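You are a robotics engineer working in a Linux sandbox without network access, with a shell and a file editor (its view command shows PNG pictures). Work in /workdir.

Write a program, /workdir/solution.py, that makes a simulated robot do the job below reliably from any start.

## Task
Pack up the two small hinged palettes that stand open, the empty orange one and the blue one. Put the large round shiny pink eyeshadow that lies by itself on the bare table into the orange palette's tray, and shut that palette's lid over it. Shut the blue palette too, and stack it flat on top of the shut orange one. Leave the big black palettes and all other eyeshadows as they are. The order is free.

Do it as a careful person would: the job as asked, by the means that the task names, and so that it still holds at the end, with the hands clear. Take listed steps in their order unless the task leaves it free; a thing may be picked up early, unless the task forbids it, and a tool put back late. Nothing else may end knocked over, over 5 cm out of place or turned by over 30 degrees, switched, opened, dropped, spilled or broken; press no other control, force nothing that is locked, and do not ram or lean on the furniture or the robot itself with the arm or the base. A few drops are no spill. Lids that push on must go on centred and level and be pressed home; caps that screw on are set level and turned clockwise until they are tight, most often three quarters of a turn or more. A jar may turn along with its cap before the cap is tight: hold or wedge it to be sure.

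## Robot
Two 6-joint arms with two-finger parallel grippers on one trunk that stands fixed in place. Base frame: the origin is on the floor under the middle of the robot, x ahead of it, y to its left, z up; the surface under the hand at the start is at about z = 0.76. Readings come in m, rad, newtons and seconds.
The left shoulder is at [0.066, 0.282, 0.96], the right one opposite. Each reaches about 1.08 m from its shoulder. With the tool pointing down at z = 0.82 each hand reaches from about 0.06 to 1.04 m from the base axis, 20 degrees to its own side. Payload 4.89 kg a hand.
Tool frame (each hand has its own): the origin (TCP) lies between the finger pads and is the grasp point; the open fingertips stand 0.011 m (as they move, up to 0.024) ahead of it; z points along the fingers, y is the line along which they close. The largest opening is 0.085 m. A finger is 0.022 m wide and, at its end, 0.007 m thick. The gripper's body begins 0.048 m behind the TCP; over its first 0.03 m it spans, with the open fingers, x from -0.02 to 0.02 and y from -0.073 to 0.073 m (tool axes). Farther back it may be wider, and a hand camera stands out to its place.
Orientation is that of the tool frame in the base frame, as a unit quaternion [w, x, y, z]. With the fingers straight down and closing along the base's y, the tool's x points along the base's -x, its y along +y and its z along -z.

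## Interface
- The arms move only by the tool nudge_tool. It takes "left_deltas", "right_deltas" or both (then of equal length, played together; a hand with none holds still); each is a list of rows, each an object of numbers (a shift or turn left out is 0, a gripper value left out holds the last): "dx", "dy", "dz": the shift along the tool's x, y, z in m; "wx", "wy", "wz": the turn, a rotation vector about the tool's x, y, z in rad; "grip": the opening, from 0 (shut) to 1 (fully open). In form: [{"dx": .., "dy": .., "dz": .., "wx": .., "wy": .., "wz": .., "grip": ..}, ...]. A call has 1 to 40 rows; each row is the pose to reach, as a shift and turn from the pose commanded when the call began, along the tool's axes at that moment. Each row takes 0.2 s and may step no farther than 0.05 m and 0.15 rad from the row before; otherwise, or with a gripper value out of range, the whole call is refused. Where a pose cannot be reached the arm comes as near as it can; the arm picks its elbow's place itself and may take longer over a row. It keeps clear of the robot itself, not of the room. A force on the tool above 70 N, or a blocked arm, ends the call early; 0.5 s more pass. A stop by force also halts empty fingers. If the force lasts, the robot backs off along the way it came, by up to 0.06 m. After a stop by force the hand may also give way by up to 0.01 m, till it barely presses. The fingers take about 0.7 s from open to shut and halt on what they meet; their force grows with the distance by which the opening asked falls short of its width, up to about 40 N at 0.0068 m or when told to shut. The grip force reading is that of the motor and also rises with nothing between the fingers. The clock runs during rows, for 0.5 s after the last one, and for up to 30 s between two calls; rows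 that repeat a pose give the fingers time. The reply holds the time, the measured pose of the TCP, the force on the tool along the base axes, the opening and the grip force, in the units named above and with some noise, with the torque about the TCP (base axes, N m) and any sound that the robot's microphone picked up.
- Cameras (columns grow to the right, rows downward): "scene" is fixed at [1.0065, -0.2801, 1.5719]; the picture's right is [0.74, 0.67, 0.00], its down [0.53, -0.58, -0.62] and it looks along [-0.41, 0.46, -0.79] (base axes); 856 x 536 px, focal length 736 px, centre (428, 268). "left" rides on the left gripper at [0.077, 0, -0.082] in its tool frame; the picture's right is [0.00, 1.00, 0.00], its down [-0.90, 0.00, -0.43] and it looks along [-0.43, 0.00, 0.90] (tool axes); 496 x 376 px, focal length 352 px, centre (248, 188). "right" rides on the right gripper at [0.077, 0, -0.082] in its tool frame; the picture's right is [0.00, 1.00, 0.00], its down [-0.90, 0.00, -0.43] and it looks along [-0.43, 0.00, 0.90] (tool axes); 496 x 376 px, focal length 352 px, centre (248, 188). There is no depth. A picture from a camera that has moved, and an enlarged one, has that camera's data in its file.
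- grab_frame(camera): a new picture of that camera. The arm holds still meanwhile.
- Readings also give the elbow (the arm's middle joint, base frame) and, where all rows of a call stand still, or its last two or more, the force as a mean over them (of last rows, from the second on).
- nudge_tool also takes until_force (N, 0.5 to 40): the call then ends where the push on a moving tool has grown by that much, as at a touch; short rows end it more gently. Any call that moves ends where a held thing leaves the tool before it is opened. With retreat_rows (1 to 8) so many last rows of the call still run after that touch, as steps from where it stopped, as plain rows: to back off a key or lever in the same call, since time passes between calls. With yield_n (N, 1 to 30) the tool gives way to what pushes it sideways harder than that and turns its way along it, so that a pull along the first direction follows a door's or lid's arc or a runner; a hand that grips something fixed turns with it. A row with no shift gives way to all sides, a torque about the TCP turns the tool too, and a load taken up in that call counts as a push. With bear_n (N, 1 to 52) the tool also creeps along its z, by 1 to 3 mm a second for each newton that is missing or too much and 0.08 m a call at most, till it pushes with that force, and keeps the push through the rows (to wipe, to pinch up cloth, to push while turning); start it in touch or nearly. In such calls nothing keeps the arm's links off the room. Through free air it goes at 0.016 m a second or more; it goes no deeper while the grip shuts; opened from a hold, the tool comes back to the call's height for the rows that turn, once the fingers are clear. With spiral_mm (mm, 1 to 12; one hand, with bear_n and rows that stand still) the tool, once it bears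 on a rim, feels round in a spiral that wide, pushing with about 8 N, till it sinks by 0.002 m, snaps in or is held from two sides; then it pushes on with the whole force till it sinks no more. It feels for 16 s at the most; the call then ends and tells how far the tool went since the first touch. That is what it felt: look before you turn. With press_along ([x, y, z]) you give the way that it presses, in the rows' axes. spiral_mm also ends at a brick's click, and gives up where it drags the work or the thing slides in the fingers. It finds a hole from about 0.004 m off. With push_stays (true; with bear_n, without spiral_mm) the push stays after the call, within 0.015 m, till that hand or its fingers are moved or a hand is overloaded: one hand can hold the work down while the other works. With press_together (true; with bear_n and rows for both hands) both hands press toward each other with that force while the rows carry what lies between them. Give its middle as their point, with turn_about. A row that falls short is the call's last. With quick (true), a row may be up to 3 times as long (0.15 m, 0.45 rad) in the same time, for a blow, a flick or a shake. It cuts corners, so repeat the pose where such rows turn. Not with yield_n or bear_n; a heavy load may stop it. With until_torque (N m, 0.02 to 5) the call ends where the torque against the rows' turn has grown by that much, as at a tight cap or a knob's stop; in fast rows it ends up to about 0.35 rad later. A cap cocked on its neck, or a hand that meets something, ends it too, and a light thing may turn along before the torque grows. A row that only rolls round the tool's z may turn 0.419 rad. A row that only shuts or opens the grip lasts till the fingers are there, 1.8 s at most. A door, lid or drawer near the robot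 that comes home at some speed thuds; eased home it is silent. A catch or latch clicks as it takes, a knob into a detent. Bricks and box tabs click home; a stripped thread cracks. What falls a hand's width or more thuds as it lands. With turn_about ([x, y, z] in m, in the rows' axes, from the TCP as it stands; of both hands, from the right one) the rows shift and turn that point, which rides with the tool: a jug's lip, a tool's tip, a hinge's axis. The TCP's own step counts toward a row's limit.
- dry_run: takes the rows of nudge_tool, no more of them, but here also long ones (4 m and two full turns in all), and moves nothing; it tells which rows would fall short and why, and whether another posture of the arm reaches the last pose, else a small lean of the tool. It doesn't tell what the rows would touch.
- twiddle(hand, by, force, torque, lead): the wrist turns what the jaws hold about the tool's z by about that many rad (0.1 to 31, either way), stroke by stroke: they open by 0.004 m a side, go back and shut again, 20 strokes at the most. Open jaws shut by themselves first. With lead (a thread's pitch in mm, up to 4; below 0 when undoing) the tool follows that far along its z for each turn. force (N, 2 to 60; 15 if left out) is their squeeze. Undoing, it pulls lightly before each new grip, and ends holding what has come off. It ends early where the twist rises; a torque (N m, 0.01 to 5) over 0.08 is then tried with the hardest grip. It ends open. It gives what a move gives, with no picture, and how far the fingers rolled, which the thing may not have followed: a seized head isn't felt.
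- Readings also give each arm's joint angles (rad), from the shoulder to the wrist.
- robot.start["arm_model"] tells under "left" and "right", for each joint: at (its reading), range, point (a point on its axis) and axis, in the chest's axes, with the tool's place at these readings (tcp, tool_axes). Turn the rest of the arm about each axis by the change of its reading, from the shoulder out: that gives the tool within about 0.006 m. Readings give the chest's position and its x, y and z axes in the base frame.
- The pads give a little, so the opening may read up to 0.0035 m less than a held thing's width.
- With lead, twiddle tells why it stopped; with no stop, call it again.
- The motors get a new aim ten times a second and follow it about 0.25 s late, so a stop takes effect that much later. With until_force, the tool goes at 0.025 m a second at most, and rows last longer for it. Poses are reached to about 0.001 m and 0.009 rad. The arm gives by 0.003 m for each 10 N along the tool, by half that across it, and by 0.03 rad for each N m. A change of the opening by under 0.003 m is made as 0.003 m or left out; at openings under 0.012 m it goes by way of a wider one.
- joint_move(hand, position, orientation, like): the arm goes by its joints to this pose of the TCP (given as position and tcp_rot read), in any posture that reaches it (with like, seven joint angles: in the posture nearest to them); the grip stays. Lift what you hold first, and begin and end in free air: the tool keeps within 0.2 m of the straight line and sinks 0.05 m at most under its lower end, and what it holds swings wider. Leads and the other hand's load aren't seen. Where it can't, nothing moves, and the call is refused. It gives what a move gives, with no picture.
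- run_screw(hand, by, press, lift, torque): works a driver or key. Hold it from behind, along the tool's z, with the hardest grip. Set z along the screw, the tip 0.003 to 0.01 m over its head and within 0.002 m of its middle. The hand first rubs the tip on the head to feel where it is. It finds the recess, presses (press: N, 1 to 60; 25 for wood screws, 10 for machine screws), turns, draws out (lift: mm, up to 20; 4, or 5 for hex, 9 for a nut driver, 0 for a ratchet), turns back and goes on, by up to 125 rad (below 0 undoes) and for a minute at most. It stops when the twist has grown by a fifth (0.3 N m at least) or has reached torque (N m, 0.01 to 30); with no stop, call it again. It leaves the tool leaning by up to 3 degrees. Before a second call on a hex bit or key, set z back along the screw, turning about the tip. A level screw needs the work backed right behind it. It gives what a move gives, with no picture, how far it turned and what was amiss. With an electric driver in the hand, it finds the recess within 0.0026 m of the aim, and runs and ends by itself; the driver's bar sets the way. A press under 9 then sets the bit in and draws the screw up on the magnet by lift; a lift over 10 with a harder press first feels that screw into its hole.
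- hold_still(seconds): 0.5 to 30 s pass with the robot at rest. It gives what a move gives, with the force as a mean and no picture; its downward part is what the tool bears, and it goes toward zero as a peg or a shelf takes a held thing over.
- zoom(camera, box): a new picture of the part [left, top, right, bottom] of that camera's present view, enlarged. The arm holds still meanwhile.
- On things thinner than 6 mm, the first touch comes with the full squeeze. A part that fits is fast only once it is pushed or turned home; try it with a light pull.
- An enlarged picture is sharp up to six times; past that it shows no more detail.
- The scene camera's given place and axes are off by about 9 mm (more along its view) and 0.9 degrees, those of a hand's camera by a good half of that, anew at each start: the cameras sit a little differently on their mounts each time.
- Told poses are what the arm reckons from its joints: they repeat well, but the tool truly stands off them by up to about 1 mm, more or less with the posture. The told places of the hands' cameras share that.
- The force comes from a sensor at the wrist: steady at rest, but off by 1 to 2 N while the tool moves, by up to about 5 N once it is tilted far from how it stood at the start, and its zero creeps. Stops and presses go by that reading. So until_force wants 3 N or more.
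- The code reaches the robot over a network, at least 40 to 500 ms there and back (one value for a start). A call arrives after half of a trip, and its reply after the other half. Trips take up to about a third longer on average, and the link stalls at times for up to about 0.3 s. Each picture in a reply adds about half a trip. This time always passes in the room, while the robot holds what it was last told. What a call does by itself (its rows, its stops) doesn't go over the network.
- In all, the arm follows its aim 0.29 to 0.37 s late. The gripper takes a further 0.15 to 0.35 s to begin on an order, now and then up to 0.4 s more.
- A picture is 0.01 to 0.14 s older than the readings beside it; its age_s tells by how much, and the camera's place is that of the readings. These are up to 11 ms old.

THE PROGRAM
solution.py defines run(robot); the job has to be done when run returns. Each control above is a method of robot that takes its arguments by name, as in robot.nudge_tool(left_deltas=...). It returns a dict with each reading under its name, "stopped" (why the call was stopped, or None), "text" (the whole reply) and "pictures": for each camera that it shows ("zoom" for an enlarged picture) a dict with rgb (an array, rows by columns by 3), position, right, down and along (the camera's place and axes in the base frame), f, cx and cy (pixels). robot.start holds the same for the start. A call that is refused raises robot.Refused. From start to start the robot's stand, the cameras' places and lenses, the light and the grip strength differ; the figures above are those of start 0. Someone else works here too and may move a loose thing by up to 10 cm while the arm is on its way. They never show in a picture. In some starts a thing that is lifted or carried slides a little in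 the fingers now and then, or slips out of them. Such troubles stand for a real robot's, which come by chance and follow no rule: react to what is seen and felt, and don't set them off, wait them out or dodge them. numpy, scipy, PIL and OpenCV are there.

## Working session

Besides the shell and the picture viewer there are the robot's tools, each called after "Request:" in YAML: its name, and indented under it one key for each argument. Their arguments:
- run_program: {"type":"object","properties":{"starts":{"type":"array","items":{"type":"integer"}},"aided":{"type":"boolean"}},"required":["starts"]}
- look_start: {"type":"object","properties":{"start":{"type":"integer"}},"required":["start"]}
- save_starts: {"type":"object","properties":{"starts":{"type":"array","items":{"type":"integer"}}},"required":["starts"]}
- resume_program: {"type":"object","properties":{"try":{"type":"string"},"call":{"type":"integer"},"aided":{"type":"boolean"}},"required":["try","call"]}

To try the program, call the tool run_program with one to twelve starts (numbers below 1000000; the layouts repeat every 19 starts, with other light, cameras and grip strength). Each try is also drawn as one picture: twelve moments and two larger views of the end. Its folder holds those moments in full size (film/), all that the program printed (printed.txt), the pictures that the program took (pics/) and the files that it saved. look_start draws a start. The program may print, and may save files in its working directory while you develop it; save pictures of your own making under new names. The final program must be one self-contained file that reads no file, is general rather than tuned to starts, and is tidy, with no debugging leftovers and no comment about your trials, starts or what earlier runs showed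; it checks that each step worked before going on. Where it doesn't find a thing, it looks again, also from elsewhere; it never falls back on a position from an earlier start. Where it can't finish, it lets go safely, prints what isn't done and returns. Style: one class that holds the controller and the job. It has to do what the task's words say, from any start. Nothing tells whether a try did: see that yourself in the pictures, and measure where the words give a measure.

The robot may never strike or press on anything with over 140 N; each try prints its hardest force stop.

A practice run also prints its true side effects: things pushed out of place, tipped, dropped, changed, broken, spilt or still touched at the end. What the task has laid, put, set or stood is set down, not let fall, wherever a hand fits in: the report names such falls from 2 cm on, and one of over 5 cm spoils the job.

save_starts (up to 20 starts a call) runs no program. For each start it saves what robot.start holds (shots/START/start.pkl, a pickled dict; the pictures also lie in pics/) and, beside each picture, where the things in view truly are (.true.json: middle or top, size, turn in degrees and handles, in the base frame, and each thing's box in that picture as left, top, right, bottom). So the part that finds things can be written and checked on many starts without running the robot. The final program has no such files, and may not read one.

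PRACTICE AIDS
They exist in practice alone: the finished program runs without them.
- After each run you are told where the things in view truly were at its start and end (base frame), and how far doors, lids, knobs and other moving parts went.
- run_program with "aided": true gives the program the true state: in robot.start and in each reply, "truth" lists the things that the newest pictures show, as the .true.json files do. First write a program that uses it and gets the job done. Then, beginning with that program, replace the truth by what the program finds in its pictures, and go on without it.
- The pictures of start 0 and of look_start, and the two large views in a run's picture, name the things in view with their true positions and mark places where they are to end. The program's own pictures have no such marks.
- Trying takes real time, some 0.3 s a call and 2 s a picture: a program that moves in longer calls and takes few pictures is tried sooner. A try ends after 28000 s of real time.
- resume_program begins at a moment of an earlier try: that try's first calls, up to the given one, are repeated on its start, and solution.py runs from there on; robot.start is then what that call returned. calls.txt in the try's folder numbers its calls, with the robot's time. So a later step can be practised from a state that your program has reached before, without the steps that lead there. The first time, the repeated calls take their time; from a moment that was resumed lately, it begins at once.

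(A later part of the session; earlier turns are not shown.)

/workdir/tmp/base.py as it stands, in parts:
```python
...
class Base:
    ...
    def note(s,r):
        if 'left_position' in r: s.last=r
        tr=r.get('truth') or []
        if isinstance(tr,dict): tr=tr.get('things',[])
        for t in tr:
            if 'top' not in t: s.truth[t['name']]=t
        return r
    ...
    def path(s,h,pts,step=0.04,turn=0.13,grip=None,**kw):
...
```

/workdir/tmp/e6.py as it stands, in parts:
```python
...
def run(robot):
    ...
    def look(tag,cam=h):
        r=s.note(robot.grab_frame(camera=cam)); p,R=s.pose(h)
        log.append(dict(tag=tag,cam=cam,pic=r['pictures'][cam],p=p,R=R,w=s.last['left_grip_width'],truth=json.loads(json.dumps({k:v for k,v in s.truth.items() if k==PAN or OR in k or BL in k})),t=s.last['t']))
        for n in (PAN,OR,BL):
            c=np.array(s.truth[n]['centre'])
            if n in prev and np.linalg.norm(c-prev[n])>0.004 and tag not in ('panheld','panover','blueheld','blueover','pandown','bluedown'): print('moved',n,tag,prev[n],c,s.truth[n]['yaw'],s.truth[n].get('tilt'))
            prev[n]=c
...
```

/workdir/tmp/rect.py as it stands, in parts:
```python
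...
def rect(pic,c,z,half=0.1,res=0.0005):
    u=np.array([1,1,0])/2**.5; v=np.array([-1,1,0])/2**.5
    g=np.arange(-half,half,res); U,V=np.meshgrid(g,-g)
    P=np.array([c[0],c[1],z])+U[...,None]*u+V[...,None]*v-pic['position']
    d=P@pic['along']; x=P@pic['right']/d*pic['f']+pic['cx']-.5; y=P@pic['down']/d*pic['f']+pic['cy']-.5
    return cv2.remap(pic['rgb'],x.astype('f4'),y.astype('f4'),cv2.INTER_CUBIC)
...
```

View /workdir/tmp/m.png

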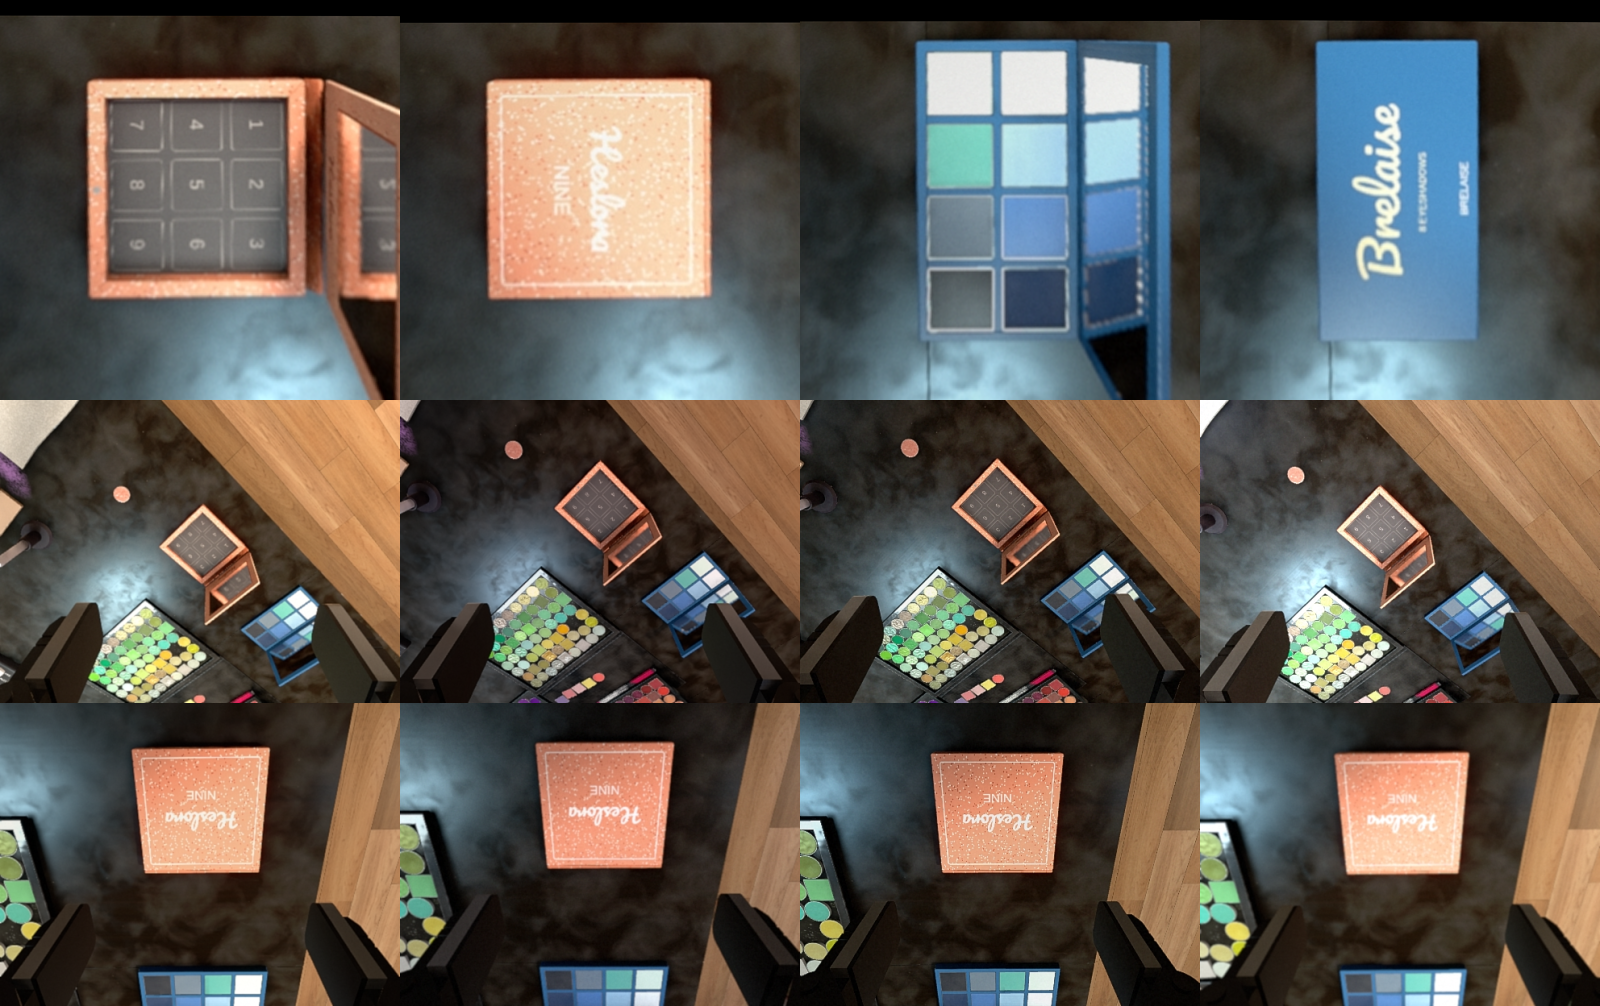

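```bash
cd /workdir; cat > main.py <<'EOF'
"""Pack up two hinged eyeshadow palettes with the left arm.

The loose pink pan goes into the orange palette's tray, both lids are pushed
shut, and the blue palette is stacked on the orange one. Things are found by
fitting their outlines to the coloured edges in a picture.

A thing's own frame has x from its front toward its hinge and z up from its foot.
Its pose is [x, y, level, yaw, roll, pitch]; level is its foot's height over the table.
"""
from types import SimpleNamespace

import cv2
import numpy as np
from scipy.optimize import least_squares
from scipy.spatial.transform import Rotation

UP = np.array([0.0, 0.0, 1.0])
TABLE = 0.76
WORKSPACE = np.array([[0.30, -0.38], [1.08, 0.55]])
SURVEY_SPOTS = [(0.62, 0.05, 1.12), (0.55, -0.15, 1.12), (0.74, 0.22, 1.12), (0.45, 0.20, 1.12)]
PARKING_SPOT = (0.38, -0.52, 1.15)
ATTEMPTS = 6

# The hand: how far the fingertips stand ahead of the TCP, and other measures in m.
TIP_SHUT, TIP_PINCH, TIP_OPEN = 0.024, 0.023, 0.014
FINGER_HALF_WIDTH = 0.011
FULL_OPENING = 0.085
CAMERA_AHEAD = 0.077
SAFE_HEIGHT = 0.17
WRIST_SWING = np.radians(160)

# RGB weights that make a thing brighter than its surroundings.
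WARM = np.array([1.0, 0.0, -0.75], np.float32)
COOL = np.array([-1.2, 0.0, 1.0], np.float32)

# half: half sizes; holes: (x, y, half x, half y); symmetry: turn that leaves the outline alike.
PAN = SimpleNamespace(
    name="pink eyeshadow", tint=WARM, half=(0.013, 0.013), top=0.0035,
    holes=[], symmetry=0.0, lid=None)
ORANGE_OPEN = SimpleNamespace(
    name="orange palette", tint=WARM, half=(0.054, 0.054), top=0.011,
    holes=[(0.0, 0.0, 0.046, 0.046)], symmetry=np.pi / 2,
    lid=SimpleNamespace(hinge=(0.065, 0.013), length=0.108, thickness=0.003))
ORANGE_SHUT = SimpleNamespace(
    name="orange palette", tint=WARM, half=(0.055, 0.0545), top=0.014,
    holes=[], symmetry=np.pi / 2, lid=None)
BLUE_OPEN = SimpleNamespace(
    name="blue palette", tint=COOL, half=(0.040, 0.075), top=0.010,
    holes=[(x, y, 0.0168, 0.0163) for x in (-0.0185, 0.0185) for y in (-0.054, -0.018, 0.018, 0.054)],
    symmetry=np.pi, lid=SimpleNamespace(hinge=(0.0425, 0.010), length=0.080, thickness=0.005))
BLUE_SHUT = SimpleNamespace(
    name="blue palette", tint=COOL, half=(0.040, 0.075), top=0.015,
    holes=[], symmetry=np.pi, lid=None)
TRAY_FLOOR = 0.004


def wrap(angle, period=2 * np.pi):
    """The equivalent of an angle that lies nearest to zero."""
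    return (angle + period / 2) % period - period / 2


def heading(yaw):
    return np.array([np.cos(yaw), np.sin(yaw), 0.0])


def turn(rotation_vector):
    return Rotation.from_rotvec(rotation_vector).as_matrix()


def axes_of(pose):
    return turn(pose[3] * UP) @ turn([pose[4], pose[5], 0.0])


def to_base(pose, points):
    return np.asarray(points) @ axes_of(pose).T + pose[:3] + TABLE * UP


def to_thing(pose, points):
    return (np.asarray(points) - pose[:3] - TABLE * UP) @ axes_of(pose)


def project(view, points):
    local = (points - view.eye) @ view.axes
    return local[..., :2] / np.maximum(local[..., 2:], 1e-3) * view.f + view.centre


def sample(image, pixels):
    pixels = np.atleast_2d(pixels).astype(np.float32)
    grid = pixels if pixels.ndim == 3 else pixels[None]
    values = cv2.remap(image, grid, None, cv2.INTER_CUBIC, borderMode=cv2.BORDER_REPLICATE)
    return values if pixels.ndim == 3 else values[0]


def remounted(view, error):
    """The view with its camera shifted and turned by a mounting error."""
    return SimpleNamespace(**{**vars(view), "eye": view.eye + view.axes @ error[:3],
                              "axes": view.axes @ turn(error[3:])})


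class PalettePacker:
    def __init__(self, robot):
        self.robot = robot
        self.reading = robot.start
        self.arm = self.measure_arm(robot.start)
        self.table = TABLE
        self.mount_error = np.zeros(6)
        self.known = {}

    # ------------------------------------------------------------------ the job

    def run(self):
        steps = [("find the orange palette", self.get_ready),
                 ("put the pink eyeshadow into the tray", self.fill_tray),
                 ("shut the orange palette", lambda: self.shut(ORANGE_OPEN, ORANGE_SHUT)),
                 ("shut the blue palette", lambda: self.shut(BLUE_OPEN, BLUE_SHUT)),
                 ("stack the blue palette on the orange one", self.stack)]
        try:
            while steps:
                steps[0][1]()
                steps.pop(0)
            print("Done: both palettes are shut and stacked, with the eyeshadow inside.")
        except (RuntimeError, self.robot.Refused) as trouble:
            print(f"Not done: {'; '.join(name for name, _ in steps)} ({trouble}).")
        self.withdraw()

    def get_ready(self):
        self.park_right_arm()
        for _ in range(ATTEMPTS):
            if self.calibrate_camera(self.find(ORANGE_OPEN).pose):
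                return
        raise RuntimeError("the views of the tray do not agree")

    def fill_tray(self):
        misses = 0
        for _ in range(2 * ATTEMPTS):
            tray = self.find_open(ORANGE_OPEN).pose
            pan = self.find(PAN).pose
            offset = to_thing(tray, to_base(pan, np.zeros(3)))[:2]
            reach = np.abs(offset).max()
            if reach < ORANGE_OPEN.holes[0][2] - PAN.half[0] + 0.001:
                return
            if reach < ORANGE_OPEN.half[0] + PAN.half[0] - 0.002:
                self.sweep_off_rim(tray, offset)
                continue
            beside = abs(offset[1]) > abs(offset[0]) and reach < ORANGE_OPEN.half[0] + 0.035
            yaw = tray[3] + np.pi - (np.pi / 2 if beside else 0.0) + (0.0, 0.0, 0.6, -0.6)[misses % 4]
            if self.pinch_pan(pan, yaw):
                self.lay_pan(tray)
            else:
                misses += 1
            self.rise()
        raise RuntimeError("the eyeshadow does not lie in the tray")

    def pinch_pan(self, pan, yaw):
        """Take the pan by its rim, with the fingertips right down on the table."""
        self.set_opening(0.038)
        pan = self.home_in(PAN, pan, lambda pose: yaw, TIP_PINCH + 0.035)
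        if pan is None:
            return False
        self.move(self.over(pan, TIP_PINCH + 0.008), yaw, step=0.01)
        if self.track(PAN, pan, within=0.004) is None:
            return False
        if not self.lower(0.014) or self.height() > TIP_PINCH + 0.0025:
            return False
        self.table = self.position()[2] - TIP_PINCH
        self.set_opening(0.021)
        if not self.holds(2 * PAN.half[0]):
            self.set_opening(0.038)
        return self.holds(2 * PAN.half[0])

    def lay_pan(self, tray):
        """Carry the pan low over the rim and set it down toward the tray's front, clear of the lid."""
        height = TIP_PINCH + ORANGE_OPEN.top + 0.007
        origin, origin_yaw = self.position()[:2], self.attitude()[0]
        spot = to_base(tray, [-0.020, 0.0, 0.0])
        width = 2 * PAN.half[0]
        if self.carry(origin, origin_yaw, height, width) and self.carry(spot, tray[3] + np.pi, height, width):
            self.lower(0.022)
            if self.height() > TIP_PINCH + TRAY_FLOOR + 0.004:
                print("The eyeshadow met something above the tray's floor; taking it back.")
                if self.carry(self.position(), self.attitude()[0], height, width) \
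                        and self.carry(origin, origin_yaw, height, width):
                    self.lower(0.022)
        self.known[PAN.name] = np.array([*self.position()[:2], 0.0, 0.0, 0.0, 0.0])
        self.set_opening(0.036)

    def sweep_off_rim(self, tray, offset):
        """Brush a pan that rests on the tray's rim to the side on which most of it lies."""
        print("The eyeshadow rests on the rim; brushing it off.")
        outward = np.sign(offset) * (np.abs(offset) == np.abs(offset).max())
        inward = np.abs(offset).max() < ORANGE_OPEN.half[0]
        way = np.array([*(-outward if inward else outward), 0.0]) @ axes_of(tray).T
        centre, yaw = to_base(tray, [*offset, 0.0]), tray[3] + np.pi
        self.set_opening(0.0)
        self.travel(self.over(centre - 0.030 * way, TIP_SHUT + ORANGE_OPEN.top + 0.02), yaw)
        if self.lower(0.019):
            self.move(self.position() + 0.003 * UP, yaw)
        self.move(self.position() + 0.032 * way, yaw, step=0.003, until_force=5)
        self.rise()

    def shut(self, opened, closed):
        """Push the lid over, press it home, and check by eye and by its felt height."""
        felt_shut = False
        for _ in range(ATTEMPTS):
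            seen = self.find_open(opened, closed)
            if seen.shape is closed and felt_shut:
                return
            self.set_opening(0.0)
            if seen.shape is opened:
                self.push_lid(seen)
            else:
                self.travel(self.over(seen.pose, TIP_SHUT + closed.top + 0.02), seen.pose[3] + np.pi)
            felt_shut = self.lower(0.045, force=6) and abs(self.height() - TIP_SHUT - closed.top) < 0.003
            self.rise()
        raise RuntimeError(f"the lid of the {opened.name} does not lie shut")

    def push_lid(self, seen):
        """Come down behind the lid and lead it along its arc with the shut fingertips."""
        lid, yaw = seen.shape.lid, self.wrist_yaw(seen.pose, seen.pose[3] + np.pi)

        def behind(angle, radius):
            point = self.lid_point(lid, angle, radius, 0.0, lid.thickness / 2)
            return to_base(seen.pose, point + [FINGER_HALF_WIDTH, 0.0, TIP_SHUT]) + (self.table - TABLE) * UP

        radius = 0.78 * lid.length
        start = behind(max(seen.lid_angle, np.pi / 2), lid.length) + 0.014 * heading(seen.pose[3])
        start[2] = behind(seen.lid_angle, radius)[2]
        self.travel(start + 0.035 * UP, yaw)
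        if self.move(start, yaw, step=0.005, until_force=4):
            return
        self.move(behind(seen.lid_angle, radius), yaw, step=0.006)
        angles = np.arange(seen.lid_angle, np.radians(15), -np.radians(4))
        self.follow([(behind(a, radius), yaw, self.lean_for(behind(a, radius))) for a in angles])

    def stack(self):
        for _ in range(2 * ATTEMPTS):
            blue = self.find_open(BLUE_SHUT, BLUE_OPEN)
            if blue.shape is BLUE_OPEN:
                self.shut(BLUE_OPEN, BLUE_SHUT)
                continue
            orange = self.find_under(blue)
            offset = to_thing(orange, to_base(blue.pose, np.zeros(3)))
            on_top = self.lies_on_top(blue)
            if on_top and np.linalg.norm(offset[:2]) < 0.008:
                return
            away = np.array([*(blue.pose - orange)[:2], 0.0]) / np.linalg.norm(offset[:2])
            if not on_top and self.crowds(blue.pose, orange):
                print("The blue palette lies against the orange one; sliding it clear.")
                self.slide(blue.pose, away)
            elif self.lean_for(self.over(blue.pose, 0.06)).any():
                print("The blue palette lies too far out to grip; sliding it nearer.")
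                self.slide(blue.pose, -away)
            elif self.grip_palette(blue.pose, ORANGE_SHUT.top if on_top else 0.0):
                self.lay_palette(orange)
            self.rise()
        raise RuntimeError("the blue palette does not lie flat on the orange one")

    @staticmethod
    def lies_on_top(blue):
        return abs(blue.fitted[2] - ORANGE_SHUT.top) < 0.005 and np.linalg.norm(blue.fitted[4:]) < 0.05

    @staticmethod
    def crowds(blue, orange):
        """Whether the blue palette, with room for the fingers, reaches over the orange one."""
        x, y = np.meshgrid(np.linspace(-1, 1, 9), np.linspace(-1, 1, 9))
        area = np.stack([x * (BLUE_SHUT.half[0] + 0.018), y * BLUE_SHUT.half[1], 0 * x], -1)
        inside = np.abs(to_thing(orange, to_base(blue, area))[..., :2]) < ORANGE_SHUT.half[0] + 0.002
        return inside.all(-1).any()

    def slide(self, blue, way):
        """Draw the blue palette over the table with the fingertips pressed on its lid."""
        yaw = self.across(blue)
        self.set_opening(0.0)
        self.travel(self.over(to_base(blue, np.zeros(3)) + 0.015 * way, TIP_SHUT + 0.04), yaw)
        if self.lower(0.03):
            self.move(self.position() + 0.055 * way, yaw, step=0.004, bear_n=6)

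    def grip_palette(self, blue, level):
        """Straddle the blue palette's width, which leaves the open jaws little play."""
        self.set_opening(FULL_OPENING)
        blue = np.array([*blue[:2], level, blue[3], 0.0, 0.0])
        blue = self.home_in(BLUE_SHUT, blue, self.across, level + TIP_OPEN + BLUE_SHUT.top + 0.018)
        if blue is None:
            return False
        grip_height = level + TIP_OPEN + 0.004
        for _ in range(3):
            free_moment = np.array(self.reading["left_moment"])
            self.lower(self.height() - grip_height)
            if self.height() < grip_height + 0.003:
                self.set_opening(0.073)
                if not self.holds(2 * BLUE_SHUT.half[0]):
                    self.set_opening(FULL_OPENING)
                return self.holds(2 * BLUE_SHUT.half[0])
            print("A finger met the blue palette's lid; shifting toward that finger.")
            toward_finger = np.cross(UP, np.array(self.reading["left_moment"]) - free_moment)
            closing = self.tool_axes()[:, 1]
            self.move(self.position() + 0.005 * UP, self.attitude()[0])
            self.move(self.position() + 0.002 * np.sign(toward_finger @ closing) * closing, self.attitude()[0])
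        return False

    def lay_palette(self, orange):
        """Carry the blue palette just above the orange one and set it down, centred and square."""
        height = TIP_OPEN + 0.004 + ORANGE_SHUT.top + 0.010
        width, yaw = 2 * BLUE_SHUT.half[0], self.attitude()[0]
        goal_yaw = yaw + wrap(orange[3] - yaw, np.pi / 2)
        if self.carry(self.position(), yaw, height, width) and self.carry(orange, goal_yaw, height, width):
            self.lower(0.03)
        self.known[BLUE_SHUT.name][:2] = self.position()[:2]
        self.set_opening(FULL_OPENING)
        self.move(self.position() + 0.025 * UP, self.attitude()[0], step=0.008)

    def withdraw(self):
        """Set down whatever is still held, let go, and lift the hand clear."""
        try:
            if any(self.holds(2 * shape.half[0]) for shape in (PAN, BLUE_SHUT)):
                self.lower(max(self.height() - TIP_OPEN, 0.002))
                self.set_opening(min(self.reading["left_grip_width"] + 0.01, FULL_OPENING))
            self.rise(SAFE_HEIGHT + 0.05)
        except (RuntimeError, self.robot.Refused) as trouble:
            print(f"The hand could not be lifted clear ({trouble}).")

    # ------------------------------------------------------------------ looking for things

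    def find(self, *shapes):
        """Get a close view of a thing in any of its shapes, looking elsewhere if need be."""
        for lead in self.leads(shapes):
            yaw = self.view_yaw(shapes[0], lead)
            for swing in (0.0, 1.0):
                seen = self.detect(self.look_at(lead, yaw + swing), shapes, lead)
                if seen and np.linalg.norm((seen.pose - lead)[:2]) > 0.03:
                    seen = self.detect(self.look_at(seen.pose, yaw + swing), shapes, seen.pose)
                if seen:
                    self.known[seen.shape.name] = seen.pose
                    return seen
        raise RuntimeError(f"the {shapes[0].name} is nowhere to be seen")

    def leads(self, shapes):
        """Places worth a close look: the last known one, then what wider views suggest."""
        if shapes[0].name in self.known:
            yield self.known[shapes[0].name]
        for spot in 2 * [None, *SURVEY_SPOTS]:
            if spot is not None:
                self.set_opening(FULL_OPENING)
                self.travel(np.array(spot), np.pi)
            seen = self.detect(self.picture("scene" if spot is None else "left"), shapes, need=0.45)
            if seen:
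                yield seen.pose

    def find_open(self, *shapes):
        """Find a palette and, if it stands open, its hinge's side and its lid's angle."""
        seen = self.find(*shapes)
        if seen.shape.lid:
            views = [seen.view]
            self.place_lid(seen, views)
            facing = seen.pose[3] + np.pi
            for yaw in (facing, facing - 1.0):
                if seen.lid_score < 0.5 or abs(wrap(self.attitude()[0] - seen.pose[3] - np.pi)) > 1.1:
                    views.append(self.look_at(seen.pose, yaw))
                    self.place_lid(seen, views)
            self.known[seen.shape.name] = seen.pose
        return seen

    def find_under(self, blue):
        """The pose of the shut orange palette, which the blue one may partly cover."""
        last = self.known[ORANGE_SHUT.name]
        if np.linalg.norm((blue.pose - last)[:2]) < 0.16:
            for yaw in (blue.pose[3], blue.pose[3] + np.pi / 2):
                view = self.look_at(last, self.wrist_yaw(last, yaw, np.pi))
                seen = self.detect(view, [ORANGE_SHUT], last, cover=blue)
                if seen:
                    self.known[ORANGE_SHUT.name] = seen.pose
                    return seen.pose
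        return self.find(ORANGE_SHUT).pose

    def home_in(self, shape, pose, yaw_for, height):
        """Hover over a thing until it is seen lying still right under the hand; None if it is not."""
        self.travel(self.over(pose, height), yaw_for(pose))
        for _ in range(4):
            self.move(self.over(pose, height), yaw_for(pose))
            last, pose = pose, self.track(shape, pose, within=0.008)
            if pose is None:
                print(f"The {shape.name} is not where it was; looking again.")
                return None
            if max(np.linalg.norm(pose[:2] - other[:2]) for other in (last, self.position())) < 0.0008:
                break
        return pose

    def track(self, shape, pose, within):
        """The thing's pose in a new picture, if it is still near the given one."""
        seen = self.fit(self.picture("left"), shape, pose)
        if seen is None or seen.support < 0.6:
            return None
        found = self.settled(seen, pose[2])
        return found if np.linalg.norm((found - pose)[:2]) < within else None

    def view_yaw(self, shape, pose):
        """Face an open palette's lid, and look at the shut blue palette along its length."""
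        if shape is BLUE_SHUT:
            return self.across(pose)
        if shape is PAN:
            return self.attitude()[0]
        return pose[3] + np.pi if shape.name in self.known else self.wrist_yaw(pose, pose[3], shape.symmetry)

    def look_at(self, pose, yaw, height=SAFE_HEIGHT + 0.01, aside=0.0):
        yaw = self.wrist_yaw(pose, yaw)
        back = 0.33 * (height + 0.07) - CAMERA_AHEAD
        self.set_opening(FULL_OPENING)
        self.travel(self.over(pose, height) + back * heading(yaw) + aside * heading(yaw + np.pi / 2), yaw)
        return self.picture("left")

    def picture(self, camera):
        shot = self.robot.grab_frame(camera=camera)["pictures"][camera]
        view = self.view_of(shot)
        return remounted(view, self.mount_error) if camera == "left" else view

    @staticmethod
    def view_of(shot):
        return SimpleNamespace(
            rgb=cv2.GaussianBlur(np.asarray(shot["rgb"], np.float32), (0, 0), 0.8),
            eye=np.array(shot["position"], float),
            axes=np.column_stack([shot["right"], shot["down"], shot["along"]]),
            f=shot["f"], centre=np.array([shot["cx"], shot["cy"]]) - 0.5)

    def calibrate_camera(self, tray):
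        """Find the hand camera's mounting error from views of the tray from three sides."""
        self.mount_error = np.zeros(6)
        middle = self.wrist_middle(tray)
        sightings = []
        for swing, height, aside in ((-1.7, 0.18, 0.06), (0.0, 0.32, 0.0), (1.7, 0.18, -0.06), (0.9, 0.17, 0.03)):
            seen = self.detect(self.look_at(tray, middle + swing, height, aside), [ORANGE_OPEN], tray)
            sightings += [seen] if seen else []
        if len(sightings) < 3:
            return False
        error, pose, misfit = self.solve_mount(sightings)
        if misfit > 0.8:
            return False
        self.mount_error = error
        seen = SimpleNamespace(shape=ORANGE_OPEN, pose=pose)
        self.place_lid(seen, [remounted(s.view, error) for s in sightings])
        self.known[ORANGE_OPEN.name] = seen.pose
        return True

    # ------------------------------------------------------------------ reading pictures

    @staticmethod
    def solve_mount(sightings):
        """The mounting error and tray pose that suit all views, and the worst view's misfit in pixels."""
        first = sightings[0].pose

        def misfits(x):
            for seen in sightings:
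                yaw = x[8] + np.round((seen.fitted[3] - first[3]) / (np.pi / 2)) * np.pi / 2
                pose = np.array([x[6], x[7], 0.0, yaw, 0.0, 0.0])
                pixels = project(remounted(seen.view, x[:6]), to_base(pose, seen.edges.points))
                yield ((pixels - seen.edges.pixels) * seen.edges.normals).sum(1)

        spread = np.array([0.005] * 3 + [0.01] * 3)
        x = least_squares(lambda x: np.concatenate([*misfits(x), x[:6] / spread]),
                          [0.0] * 6 + [first[0], first[1], first[3]],
                          loss="soft_l1", f_scale=0.4, x_scale=0.01).x
        worst = max(np.median(np.abs(m)) for m in misfits(x))
        return x[:6], np.array([x[6], x[7], 0.0, x[8], 0.0, 0.0]), worst

    def detect(self, view, shapes, near=None, need=0.6, cover=None):
        """The best sighting of any of the shapes in a view, or None."""
        best = None
        for shape in shapes:
            levels = (0.0, ORANGE_SHUT.top) if shape is BLUE_SHUT else (0.0,)
            guesses = [pose for level in levels for pose in self.guesses(view, shape, level, near)]
            for guess in guesses + ([] if near is None else [near]):
                seen = self.fit(view, shape, guess, cover)
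                if seen and seen.support > (best.support if best else need) and self.looks_right(seen, cover):
                    best = seen
        if best:
            level = np.clip(best.fitted[2], 0.0, ORANGE_SHUT.top) if best.shape is BLUE_SHUT else 0.0
            best.pose = self.settled(best, level)
            if near is not None and best.shape.symmetry:
                turns = np.round((near[3] - best.pose[3]) / best.shape.symmetry)
                best.pose[3] += turns * best.shape.symmetry
        return best

    def guesses(self, view, shape, level, near):
        """Likely poses: where the outline matches the edges of the picture, seen as from above."""
        cell = 0.0015
        low, high = WORKSPACE if near is None else (near[:2] - 0.19, near[:2] + 0.19)
        x, y = np.meshgrid(np.arange(low[0], high[0], cell), np.arange(low[1], high[1], cell))
        pixels = project(view, np.stack([x, y, np.full_like(x, TABLE + level + shape.top)], -1))
        image = view.rgb @ shape.tint
        image = cv2.GaussianBlur(image, (0, 0), 0.5 * cell * view.f / (view.eye[2] - TABLE))
        plan = cv2.GaussianBlur(sample(image, pixels), (0, 0), 1.0)
        slopes = np.array([cv2.Sobel(plan, cv2.CV_32F, *d) / 8 for d in ((1, 0), (0, 1))])
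        slopes *= self.in_picture(view, pixels) / (np.hypot(*slopes) + 5)
        points, inward = self.outline(shape)
        size = int(np.hypot(*shape.half) / cell) + 2
        score, yaws = np.zeros_like(plan), np.zeros_like(plan)
        for yaw in np.arange(0, shape.symmetry or 0.01, np.radians(4)):
            columns, rows = np.round(points @ turn(yaw * UP).T / cell).astype(int).T[:2] + size
            match = 0
            for slope, weights in zip(slopes, (inward @ turn(yaw * UP).T).T):
                kernel = np.zeros((2 * size + 1,) * 2, np.float32)
                np.add.at(kernel, (rows, columns), weights / len(points))
                match = match + cv2.filter2D(slope, -1, kernel, borderType=cv2.BORDER_CONSTANT)
            yaws[match > score] = yaw
            score = np.maximum(score, match)
        peaks = np.argwhere((score == cv2.dilate(score, np.ones((13, 13)))) & (score > 0.12))
        peaks = sorted(map(tuple, peaks), key=lambda at: -score[at])[:12 if shape is PAN else 3]
        return [np.array([x[at], y[at], level, yaws[at], 0.0, 0.0]) for at in peaks]

    @staticmethod
    def outline(shape, eye=None):
        """Points on a shape's edges, each with the way into the coloured face.

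        Where a side shows to the eye, the silhouette runs along its foot and not its top."""
        if shape is PAN:
            inward = -np.array([heading(a) for a in np.linspace(0, 2 * np.pi, 40, endpoint=False)])
            return -shape.half[0] * inward + shape.top * UP, inward
        points, inward = [], []
        for (x, y, *half), sign in [((0.0, 0.0, *shape.half), -1)] + [(hole, 1) for hole in shape.holes]:
            for axis, side in ((0, -1), (0, 1), (1, -1), (1, 1)):
                out, along = side * np.eye(3)[axis], np.eye(3)[1 - axis]
                shows = sign < 0 and eye is not None and eye @ out > half[axis]
                middle = np.array([x, y, 0.0 if shows else shape.top]) + half[axis] * out
                span = half[1 - axis] - 0.004
                steps = np.linspace(-span, span, int(span / (0.0015 if sign < 0 or len(shape.holes) == 1 else 0.003)))
                points += [middle + step * along for step in steps]
                inward += [sign * out] * len(steps)
        return np.array(points), np.array(inward)

    @staticmethod
    def in_picture(view, pixels):
        return ((pixels > 3) & (pixels < np.array(view.rgb.shape[1::-1]) - 4)).all(-1)

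    def in_sight(self, view, pixels, cover):
        """Which pixels lie in the picture and are not hidden by the covering thing."""
        free = self.in_picture(view, pixels)
        if cover:
            (x, y), top = np.add(cover.shape.half, 0.003), cover.shape.top
            corners = [(i, j, k) for i in (-x, x) for j in (-y, y) for k in (0.0, top)]
            hull = cv2.convexHull(project(view, to_base(cover.fitted, corners)).astype(np.float32))
            free &= [cv2.pointPolygonTest(hull, tuple(map(float, p)), False) < 0 for p in pixels]
        return free

    def edges(self, view, image, shape, pose, reach, cover):
        """For each visible point of the outline, the strongest edge within reach (m) across it."""
        points, inward = self.outline(shape, to_thing(pose, view.eye))
        pixels = project(view, to_base(pose, points))
        free = self.in_sight(view, pixels, cover)
        if free.mean() < (0.3 if cover else 0.5):
            return None
        points, inward, pixels = points[free], inward[free], pixels[free]
        along = project(view, to_base(pose, points + 0.001 * np.cross(UP, inward))) - pixels
        across = project(view, to_base(pose, points + 0.001 * inward)) - pixels
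        scale = np.linalg.norm(along, axis=1).mean() / 0.001
        along /= np.linalg.norm(along, axis=1, keepdims=True)
        normals = across - along * (across * along).sum(1, keepdims=True)
        normals /= np.linalg.norm(normals, axis=1, keepdims=True)
        count = int(4 * max(reach * scale, 2.5))
        steps = np.arange(-count - 4, count + 5) / 4
        lines = pixels[:, None] + steps[:, None] * normals[:, None]
        profile = sum(sample(image, lines + k * along[:, None]) for k in (-1, 0, 1)) / 3
        rise = profile[:, 8:] - profile[:, :-8]
        best = (rise * (1 - 0.4 * (4 * steps[4:-4] / count) ** 2)).argmax(1)
        shifts, strength = steps[4:-4][best], rise[np.arange(len(best)), best]
        sharp = strength > 6
        return SimpleNamespace(
            points=points[sharp], normals=normals[sharp], pixels=(pixels + shifts[:, None] * normals)[sharp],
            support=np.mean(sharp & (np.abs(shifts) <= max(1.0, 0.0007 * scale))))

    def fit(self, view, shape, guess, cover=None):
        """Draw a guessed pose onto the edges; support is the share of the outline that has one."""
        image = view.rgb @ shape.tint
        spread = np.array([1.0, 1.0, 0.005, 1.0, 0.02, 0.02]) * (4 if shape is BLUE_SHUT else 1)
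        pose = guess
        for reach in (0.005, 0.003, 0.002, 0.002, None):
            edges = self.edges(view, image, shape, pose, reach or 0.002, cover)
            if edges is None or len(edges.points) < 12:
                return None
            if reach:
                def misfit(pose):
                    gaps = project(view, to_base(pose, edges.points)) - edges.pixels
                    return np.concatenate([(gaps * edges.normals).sum(1), (pose - guess) / spread])
                pose = least_squares(misfit, pose, loss="soft_l1", f_scale=0.5, x_scale=0.01, max_nfev=12).x
        return SimpleNamespace(shape=shape, view=view, fitted=pose, edges=edges, support=edges.support)

    @staticmethod
    def settled(seen, level):
        """A fitted pose, slid along the line of sight until it lies flat at a given level."""
        ray = to_base(seen.fitted, seen.shape.top * UP) - seen.view.eye
        centre = seen.view.eye + ray * (TABLE + level + seen.shape.top - seen.view.eye[2]) / ray[2]
        return np.array([centre[0], centre[1], level, seen.fitted[3], 0.0, 0.0])

    def looks_right(self, seen, cover):
        """Check what the outline cannot tell: a lid is of one colour, the pan is pink and alone."""
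        shape, view = seen.shape, seen.view
        if abs(seen.fitted[2]) > 0.1 * (view.eye[2] - TABLE):
            return False
        if shape.holes:
            return True

        def colours(points):
            pixels = project(view, to_base(seen.fitted, points))
            return sample(view.rgb, pixels)[self.in_sight(view, pixels, cover)]

        points, inward = self.outline(shape)
        face = colours(np.vstack([points * [k, k, 1] for k in (0.2, 0.4, 0.6, 0.8)]))
        border, around = colours(points + 0.002 * inward), colours(points - 0.006 * inward)
        if min(len(face), len(border), len(around)) == 0:
            return False
        inner, outer = np.median(border @ shape.tint), np.median(around @ shape.tint)
        if inner - outer < 20 or np.mean(face @ shape.tint > (inner + outer) / 2) < 0.7:
            return False
        if shape is not PAN:
            return True
        red, green, blue = np.median(face, axis=0)
        ground = colours(np.vstack([points - k * inward for k in (0.004, 0.009, 0.015)]))
        busy = np.mean(ground @ WARM > (inner + outer) / 2)
        return red > 1.08 * green and 0.55 * green < blue < 1.05 * green and green > 0.4 * red and busy < 0.3

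    @staticmethod
    def lid_point(lid, angle, radius, side, back):
        """A point of the lid in the palette's frame: out from the hinge, along it, and off its back."""
        cos, sin = np.cos(angle), np.sin(angle)
        return np.stack(np.broadcast_arrays(lid.hinge[0] - radius * cos + back * sin, side,
                                            lid.hinge[1] + radius * sin + back * cos), -1)

    def place_lid(self, seen, views):
        """Turn a sighting so that its x points to the hinge, and give it its lid's angle."""
        shape, lid = seen.shape, seen.shape.lid
        across, up = np.linspace(-0.9, 0.9, 20) * shape.half[1], np.linspace(0.35, 0.95, 10) * lid.length
        images = [view.rgb @ shape.tint for view in views]

        def border(angle, margin):
            width = shape.half[1] + margin
            return np.vstack([self.lid_point(lid, angle, lid.length + margin, across, 0.0),
                              self.lid_point(lid, angle, up, width, 0.0), self.lid_point(lid, angle, up, -width, 0.0)])

        options = []
        for yaw in seen.pose[3] + np.arange(0, 2 * np.pi - 0.01, shape.symmetry):
            pose = np.array([*seen.pose[:3], yaw, 0.0, 0.0])
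            for angle in np.radians(np.arange(45, 151, 1.5)):
                contrasts = []
                for view, image in zip(views, images):
                    inner, outer = (project(view, to_base(pose, border(angle, m))) for m in (-0.002, 0.006))
                    contrasts.append(np.tanh((sample(image, inner) - sample(image, outer)) / 30)
                                     * self.in_picture(view, outer))
                options.append((np.mean(contrasts), angle, pose))
        seen.lid_score, seen.lid_angle, seen.pose = max(options, key=lambda option: option[0])

    # ------------------------------------------------------------------ moving

    @staticmethod
    def measure_arm(start):
        """The left arm's measures that bound its reach."""
        model = start["arm_model"]["left"]
        point, axis = np.array(model["point"]), np.array(model["axis"][1])

        def in_plane(link):
            return np.linalg.norm(link - (link @ axis) * axis)

        return SimpleNamespace(
            base=point[0] + start["chest position"], offset=abs((model["tcp"] - point[0]) @ axis),
            span=in_plane(point[3] - point[1]) + in_plane(point[4] - point[3]),
            wrist=abs(np.cross(axis, model["tool_axes"][2]) @ (model["tcp"] - point[4])),
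            hand=abs((model["tcp"] - point[4]) @ model["tool_axes"][2]))

    def position(self):
        return np.array(self.reading["left_position"])

    def tool_axes(self, hand="left"):
        return Rotation.from_quat(np.roll(self.reading[f"{hand}_tcp_rot"], -1)).as_matrix()

    def height(self):
        return self.position()[2] - self.table

    def over(self, place, height):
        return np.array([place[0], place[1], self.table + height])

    def attitude(self):
        """The hand's yaw (toward its camera) and its lean from straight down (a rotation vector)."""
        axes = self.tool_axes()
        lean = np.cross(-UP, axes[:, 2])
        lean *= np.arccos(np.clip(-axes[2, 2], -1, 1)) / max(np.linalg.norm(lean), 1e-9)
        x, y, _ = turn(-lean) @ axes[:, 0]
        middle = self.wrist_middle(self.position())
        return middle + wrap(np.arctan2(y, x) - middle), lean

    def wrist_middle(self, place):
        """The yaw at which the wrist is in the middle of its range, with the hand over a place."""
        x, y = place[:2] - self.arm.base[:2]
        return np.pi + np.arctan2(y, x) + np.arcsin(min(self.arm.offset / np.hypot(x, y), 1.0))

    def wrist_yaw(self, place, yaw, period=2 * np.pi):
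        """The equivalent of a yaw that suits the wrist best over a place."""
        middle = self.wrist_middle(place)
        return middle + np.clip(wrap(yaw - middle, period), -WRIST_SWING, WRIST_SWING)

    def across(self, pose):
        """The yaw at which the jaws close across a palette, from its front to its hinge."""
        return self.wrist_yaw(pose, pose[3] + np.pi / 2, np.pi)

    def lean_for(self, goal):
        """The least outward lean with which the arm reaches a point."""
        arm = self.arm
        out = np.sqrt(max(np.sum((goal - arm.base)[:2] ** 2) - arm.offset ** 2, 0.0))
        for lean in np.arange(0.0, 0.6, 0.02):
            cos, sin = np.cos(lean), np.sin(lean)
            wrist = (out - arm.hand * sin - arm.wrist * cos, goal[2] - arm.base[2] + arm.hand * cos - arm.wrist * sin)
            if np.hypot(*wrist) < arm.span - 0.012:
                break
        return lean * heading(self.wrist_middle(goal) + np.pi / 2)

    def follow(self, poses, **options):
        """Lead the left hand through poses (point, yaw, lean); tells whether it was stopped."""
        start, axes = self.position(), self.tool_axes()
        rows = []
        for point, yaw, lean in poses + ([] if options else poses[-1:]):
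            goal = turn(lean) @ np.column_stack([heading(yaw), -heading(yaw + np.pi / 2), -UP])
            change = [*((point - start) @ axes), *Rotation.from_matrix(axes.T @ goal).as_rotvec()]
            rows.append(dict(zip(("dx", "dy", "dz", "wx", "wy", "wz"), map(float, change))))
        self.reading = self.robot.nudge_tool(left_deltas=rows, **options)
        return bool(self.reading["stopped"])

    def move(self, goal, yaw, step=0.035, **options):
        """Move in a straight line; tells whether the hand was stopped."""
        start, (start_yaw, start_lean) = self.position(), self.attitude()
        shift, swing, tip = goal - start, self.wrist_yaw(goal, yaw) - start_yaw, self.lean_for(goal) - start_lean
        rows = max(np.linalg.norm(shift) / step, (abs(swing) + np.linalg.norm(tip)) / 0.12)
        shares = np.linspace(0, 1, int(rows) + 2)[1:]
        for first in range(0, len(shares), 39):
            poses = [(start + s * shift, start_yaw + s * swing, start_lean + s * tip) for s in shares[first:first + 39]]
            if self.follow(poses, **options):
                return True
        return False

    def travel(self, goal, yaw):
        """Go to a point with the empty hand, passing above everything on the table."""
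        safe = self.table + SAFE_HEIGHT
        swing = self.wrist_yaw(goal, yaw) - self.attitude()[0]
        if np.linalg.norm(goal - self.position()) < 0.002 and abs(swing) < 0.02:
            return
        self.rise()
        if self.move(np.array([goal[0], goal[1], max(goal[2], safe)]), yaw) \
                or (goal[2] < safe and self.move(goal, yaw, step=0.02)):
            raise RuntimeError(f"the arm was held up: {self.reading['stopped']}")

    def rise(self, height=SAFE_HEIGHT):
        if self.height() < height - 0.005:
            self.move(self.over(self.position(), height), self.attitude()[0], step=0.025)

    def lower(self, depth, force=4):
        """Go straight down until the hand meets something; tells whether it did."""
        return self.move(self.position() - depth * UP, self.attitude()[0], step=0.002, until_force=force)

    def carry(self, place, yaw, height, width):
        """Move a held thing slowly; tells whether it is still held."""
        step = 0.005 if np.linalg.norm(place[:2] - self.position()[:2]) < 0.01 else 0.015
        if self.move(self.over(place, height), yaw, step=step) or not self.holds(width):
            print("The grip was lost on the way; looking again.")
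            return False
        return True

    def set_opening(self, opening):
        if abs(self.reading["left_grip_width"] - opening) > 0.002:
            self.reading = self.robot.nudge_tool(left_deltas=[{"grip": opening / FULL_OPENING}])

    def holds(self, width):
        return abs(self.reading["left_grip_width"] - width) < 0.003 and self.reading["left_gripper_force"] > 5

    def park_right_arm(self):
        """Take the idle arm up and back, out of the way of the other and of the cameras."""
        shift = (np.array(PARKING_SPOT) - self.reading["right_position"]) @ self.tool_axes("right")
        shares = np.linspace(0, 1, int(np.linalg.norm(shift) / 0.035) + 2)[1:]
        rows = [dict(zip(("dx", "dy", "dz"), map(float, share * shift))) for share in shares]
        self.reading = self.robot.nudge_tool(right_deltas=rows)
        if self.reading["stopped"]:
            raise RuntimeError(f"the right arm was held up: {self.reading['stopped']}")


def run(robot):
    PalettePacker(robot).run()
EOF
cat > tmp/off.py <<'EOF'
import sys,pickle,glob,time,numpy as np
sys.path.insert(0,'/workdir')
from types import SimpleNamespace as NS
import main as M
from main import *
np.set_printoptions(precision=2,suppress=True,linewidth=200)
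def packer(): return PalettePacker(NS(start=pickle.load(open('/workdir/shots/0/start.pkl','rb'))))
PN='round salmon metallic eyeshadow'; OR='nine-pan palette'; BL='ocean palette'
EOF
cat > tmp/t_scene.py <<'EOF'
from off import *
import json
p=packer(); print(p.arm)
for i in range(19):
    d=pickle.load(open(f'/workdir/shots/{i}/start.pkl','rb')); v=p.view_of(d['pictures']['scene'])
    T={t['name']:t for t in json.load(open(f'/workdir/shots/{i}/pics/000_scene.true.json'))['things'] if 'centre' in t}
    out=[]; t0=time.time()
    for sh,n in ((PAN,PN),(ORANGE_OPEN,OR),(BLUE_OPEN,BL)):
        s=p.detect(v,[sh],need=0.3)
        out.append('none' if not s else f"{s.support:.2f} {1000*np.linalg.norm(s.pose[:2]-T[n]['centre'][:2]):4.0f}mm z{s.fitted[2]*1000:3.0f} {np.degrees(s.pose[3]):3.0f}")
    print(i,' | '.join(out),f'{time.time()-t0:.1f}s')
EOF
cd tmp; python3 t_scene.py
```

```text
namespace(base=array([0.06, 0.42, 0.96]), offset=np.float64(0.13373101999999998), span=np.float64(0.8170254661900351), wrist=np.float64(0.10001717144), hand=np.float64(0.24185336000000002))
0 1.00   10mm z  2  -0 | 0.96    8mm z -2  44 | 0.90    9mm z -1  44 4.7s
1 1.00   15mm z  0  -0 | 0.73   14mm z  1  44 | 0.85   14mm z 38  45 4.2s
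2 1.00   18mm z -0   2 | 1.00   14mm z-19  45 | 0.77   11mm z-24  44 4.4s
3 1.00   14mm z  4  -0 | 0.95   14mm z  0  45 | 0.96   14mm z  2  45 4.6s
4 1.00    9mm z  1  -0 | 0.66    8mm z-11  44 | 0.77    3mm z 14  45 4.4s
5 1.00   13mm z  1   0 | 0.72   15mm z 31  47 | 0.92   14mm z 32  45 4.5s
6 1.00   15mm z -0  -0 | 0.71   17mm z 10  44 | 0.91   12mm z 18  45 4.3s
7 1.00   16mm z  3  -0 | 1.00   15mm z  2  46 | 0.80   13mm z -0  45 3.9s
8 1.00    3mm z  0   0 | 0.87    7mm z 63  47 | 0.86    8mm z 46  45 4.9s
9 1.00   12mm z -0  -1 | 0.87   12mm z-18  45 | 0.79   16mm z 18  45 4.7s
10 1.00    8mm z  1  -0 | 0.90    7mm z -1  45 | 0.86   10mm z 27  45 4.2s
11 1.00   10mm z  1   0 | 0.63    8mm z -0  45 | 0.81    8mm z 18  45 4.0s
12 1.00   24mm z 13  -0 | 0.98   22mm z 10  45 | 0.84   19mm z -0  45 7.2s
13 1.00    7mm z  0   0 | 1.00   12mm z-13  46 | 0.87   18mm z-30  47 3.9s
14 1.00   12mm z  0  -0 | 0.94   11mm z -5  44 | 0.80   12mm z-10  44 3.9s
15 1.00   19mm z  0   1 | 1.00   21mm z-13  45 | 0.78   23mm z-19  45 4.8s
16 1.00    5mm z  2  -0 | 0.76    6mm z -6  44 | 0.79    3mm z 25  44 5.2s
17 1.00   14mm z -0   2 | 1.00   15mm z-22  45 | 0.85   15mm z-25  45 4.4s
18 1.00   24mm z -0   0 | 1.00   25mm z  1  45 | 0.90   34mm z-12  46 4.3s
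```

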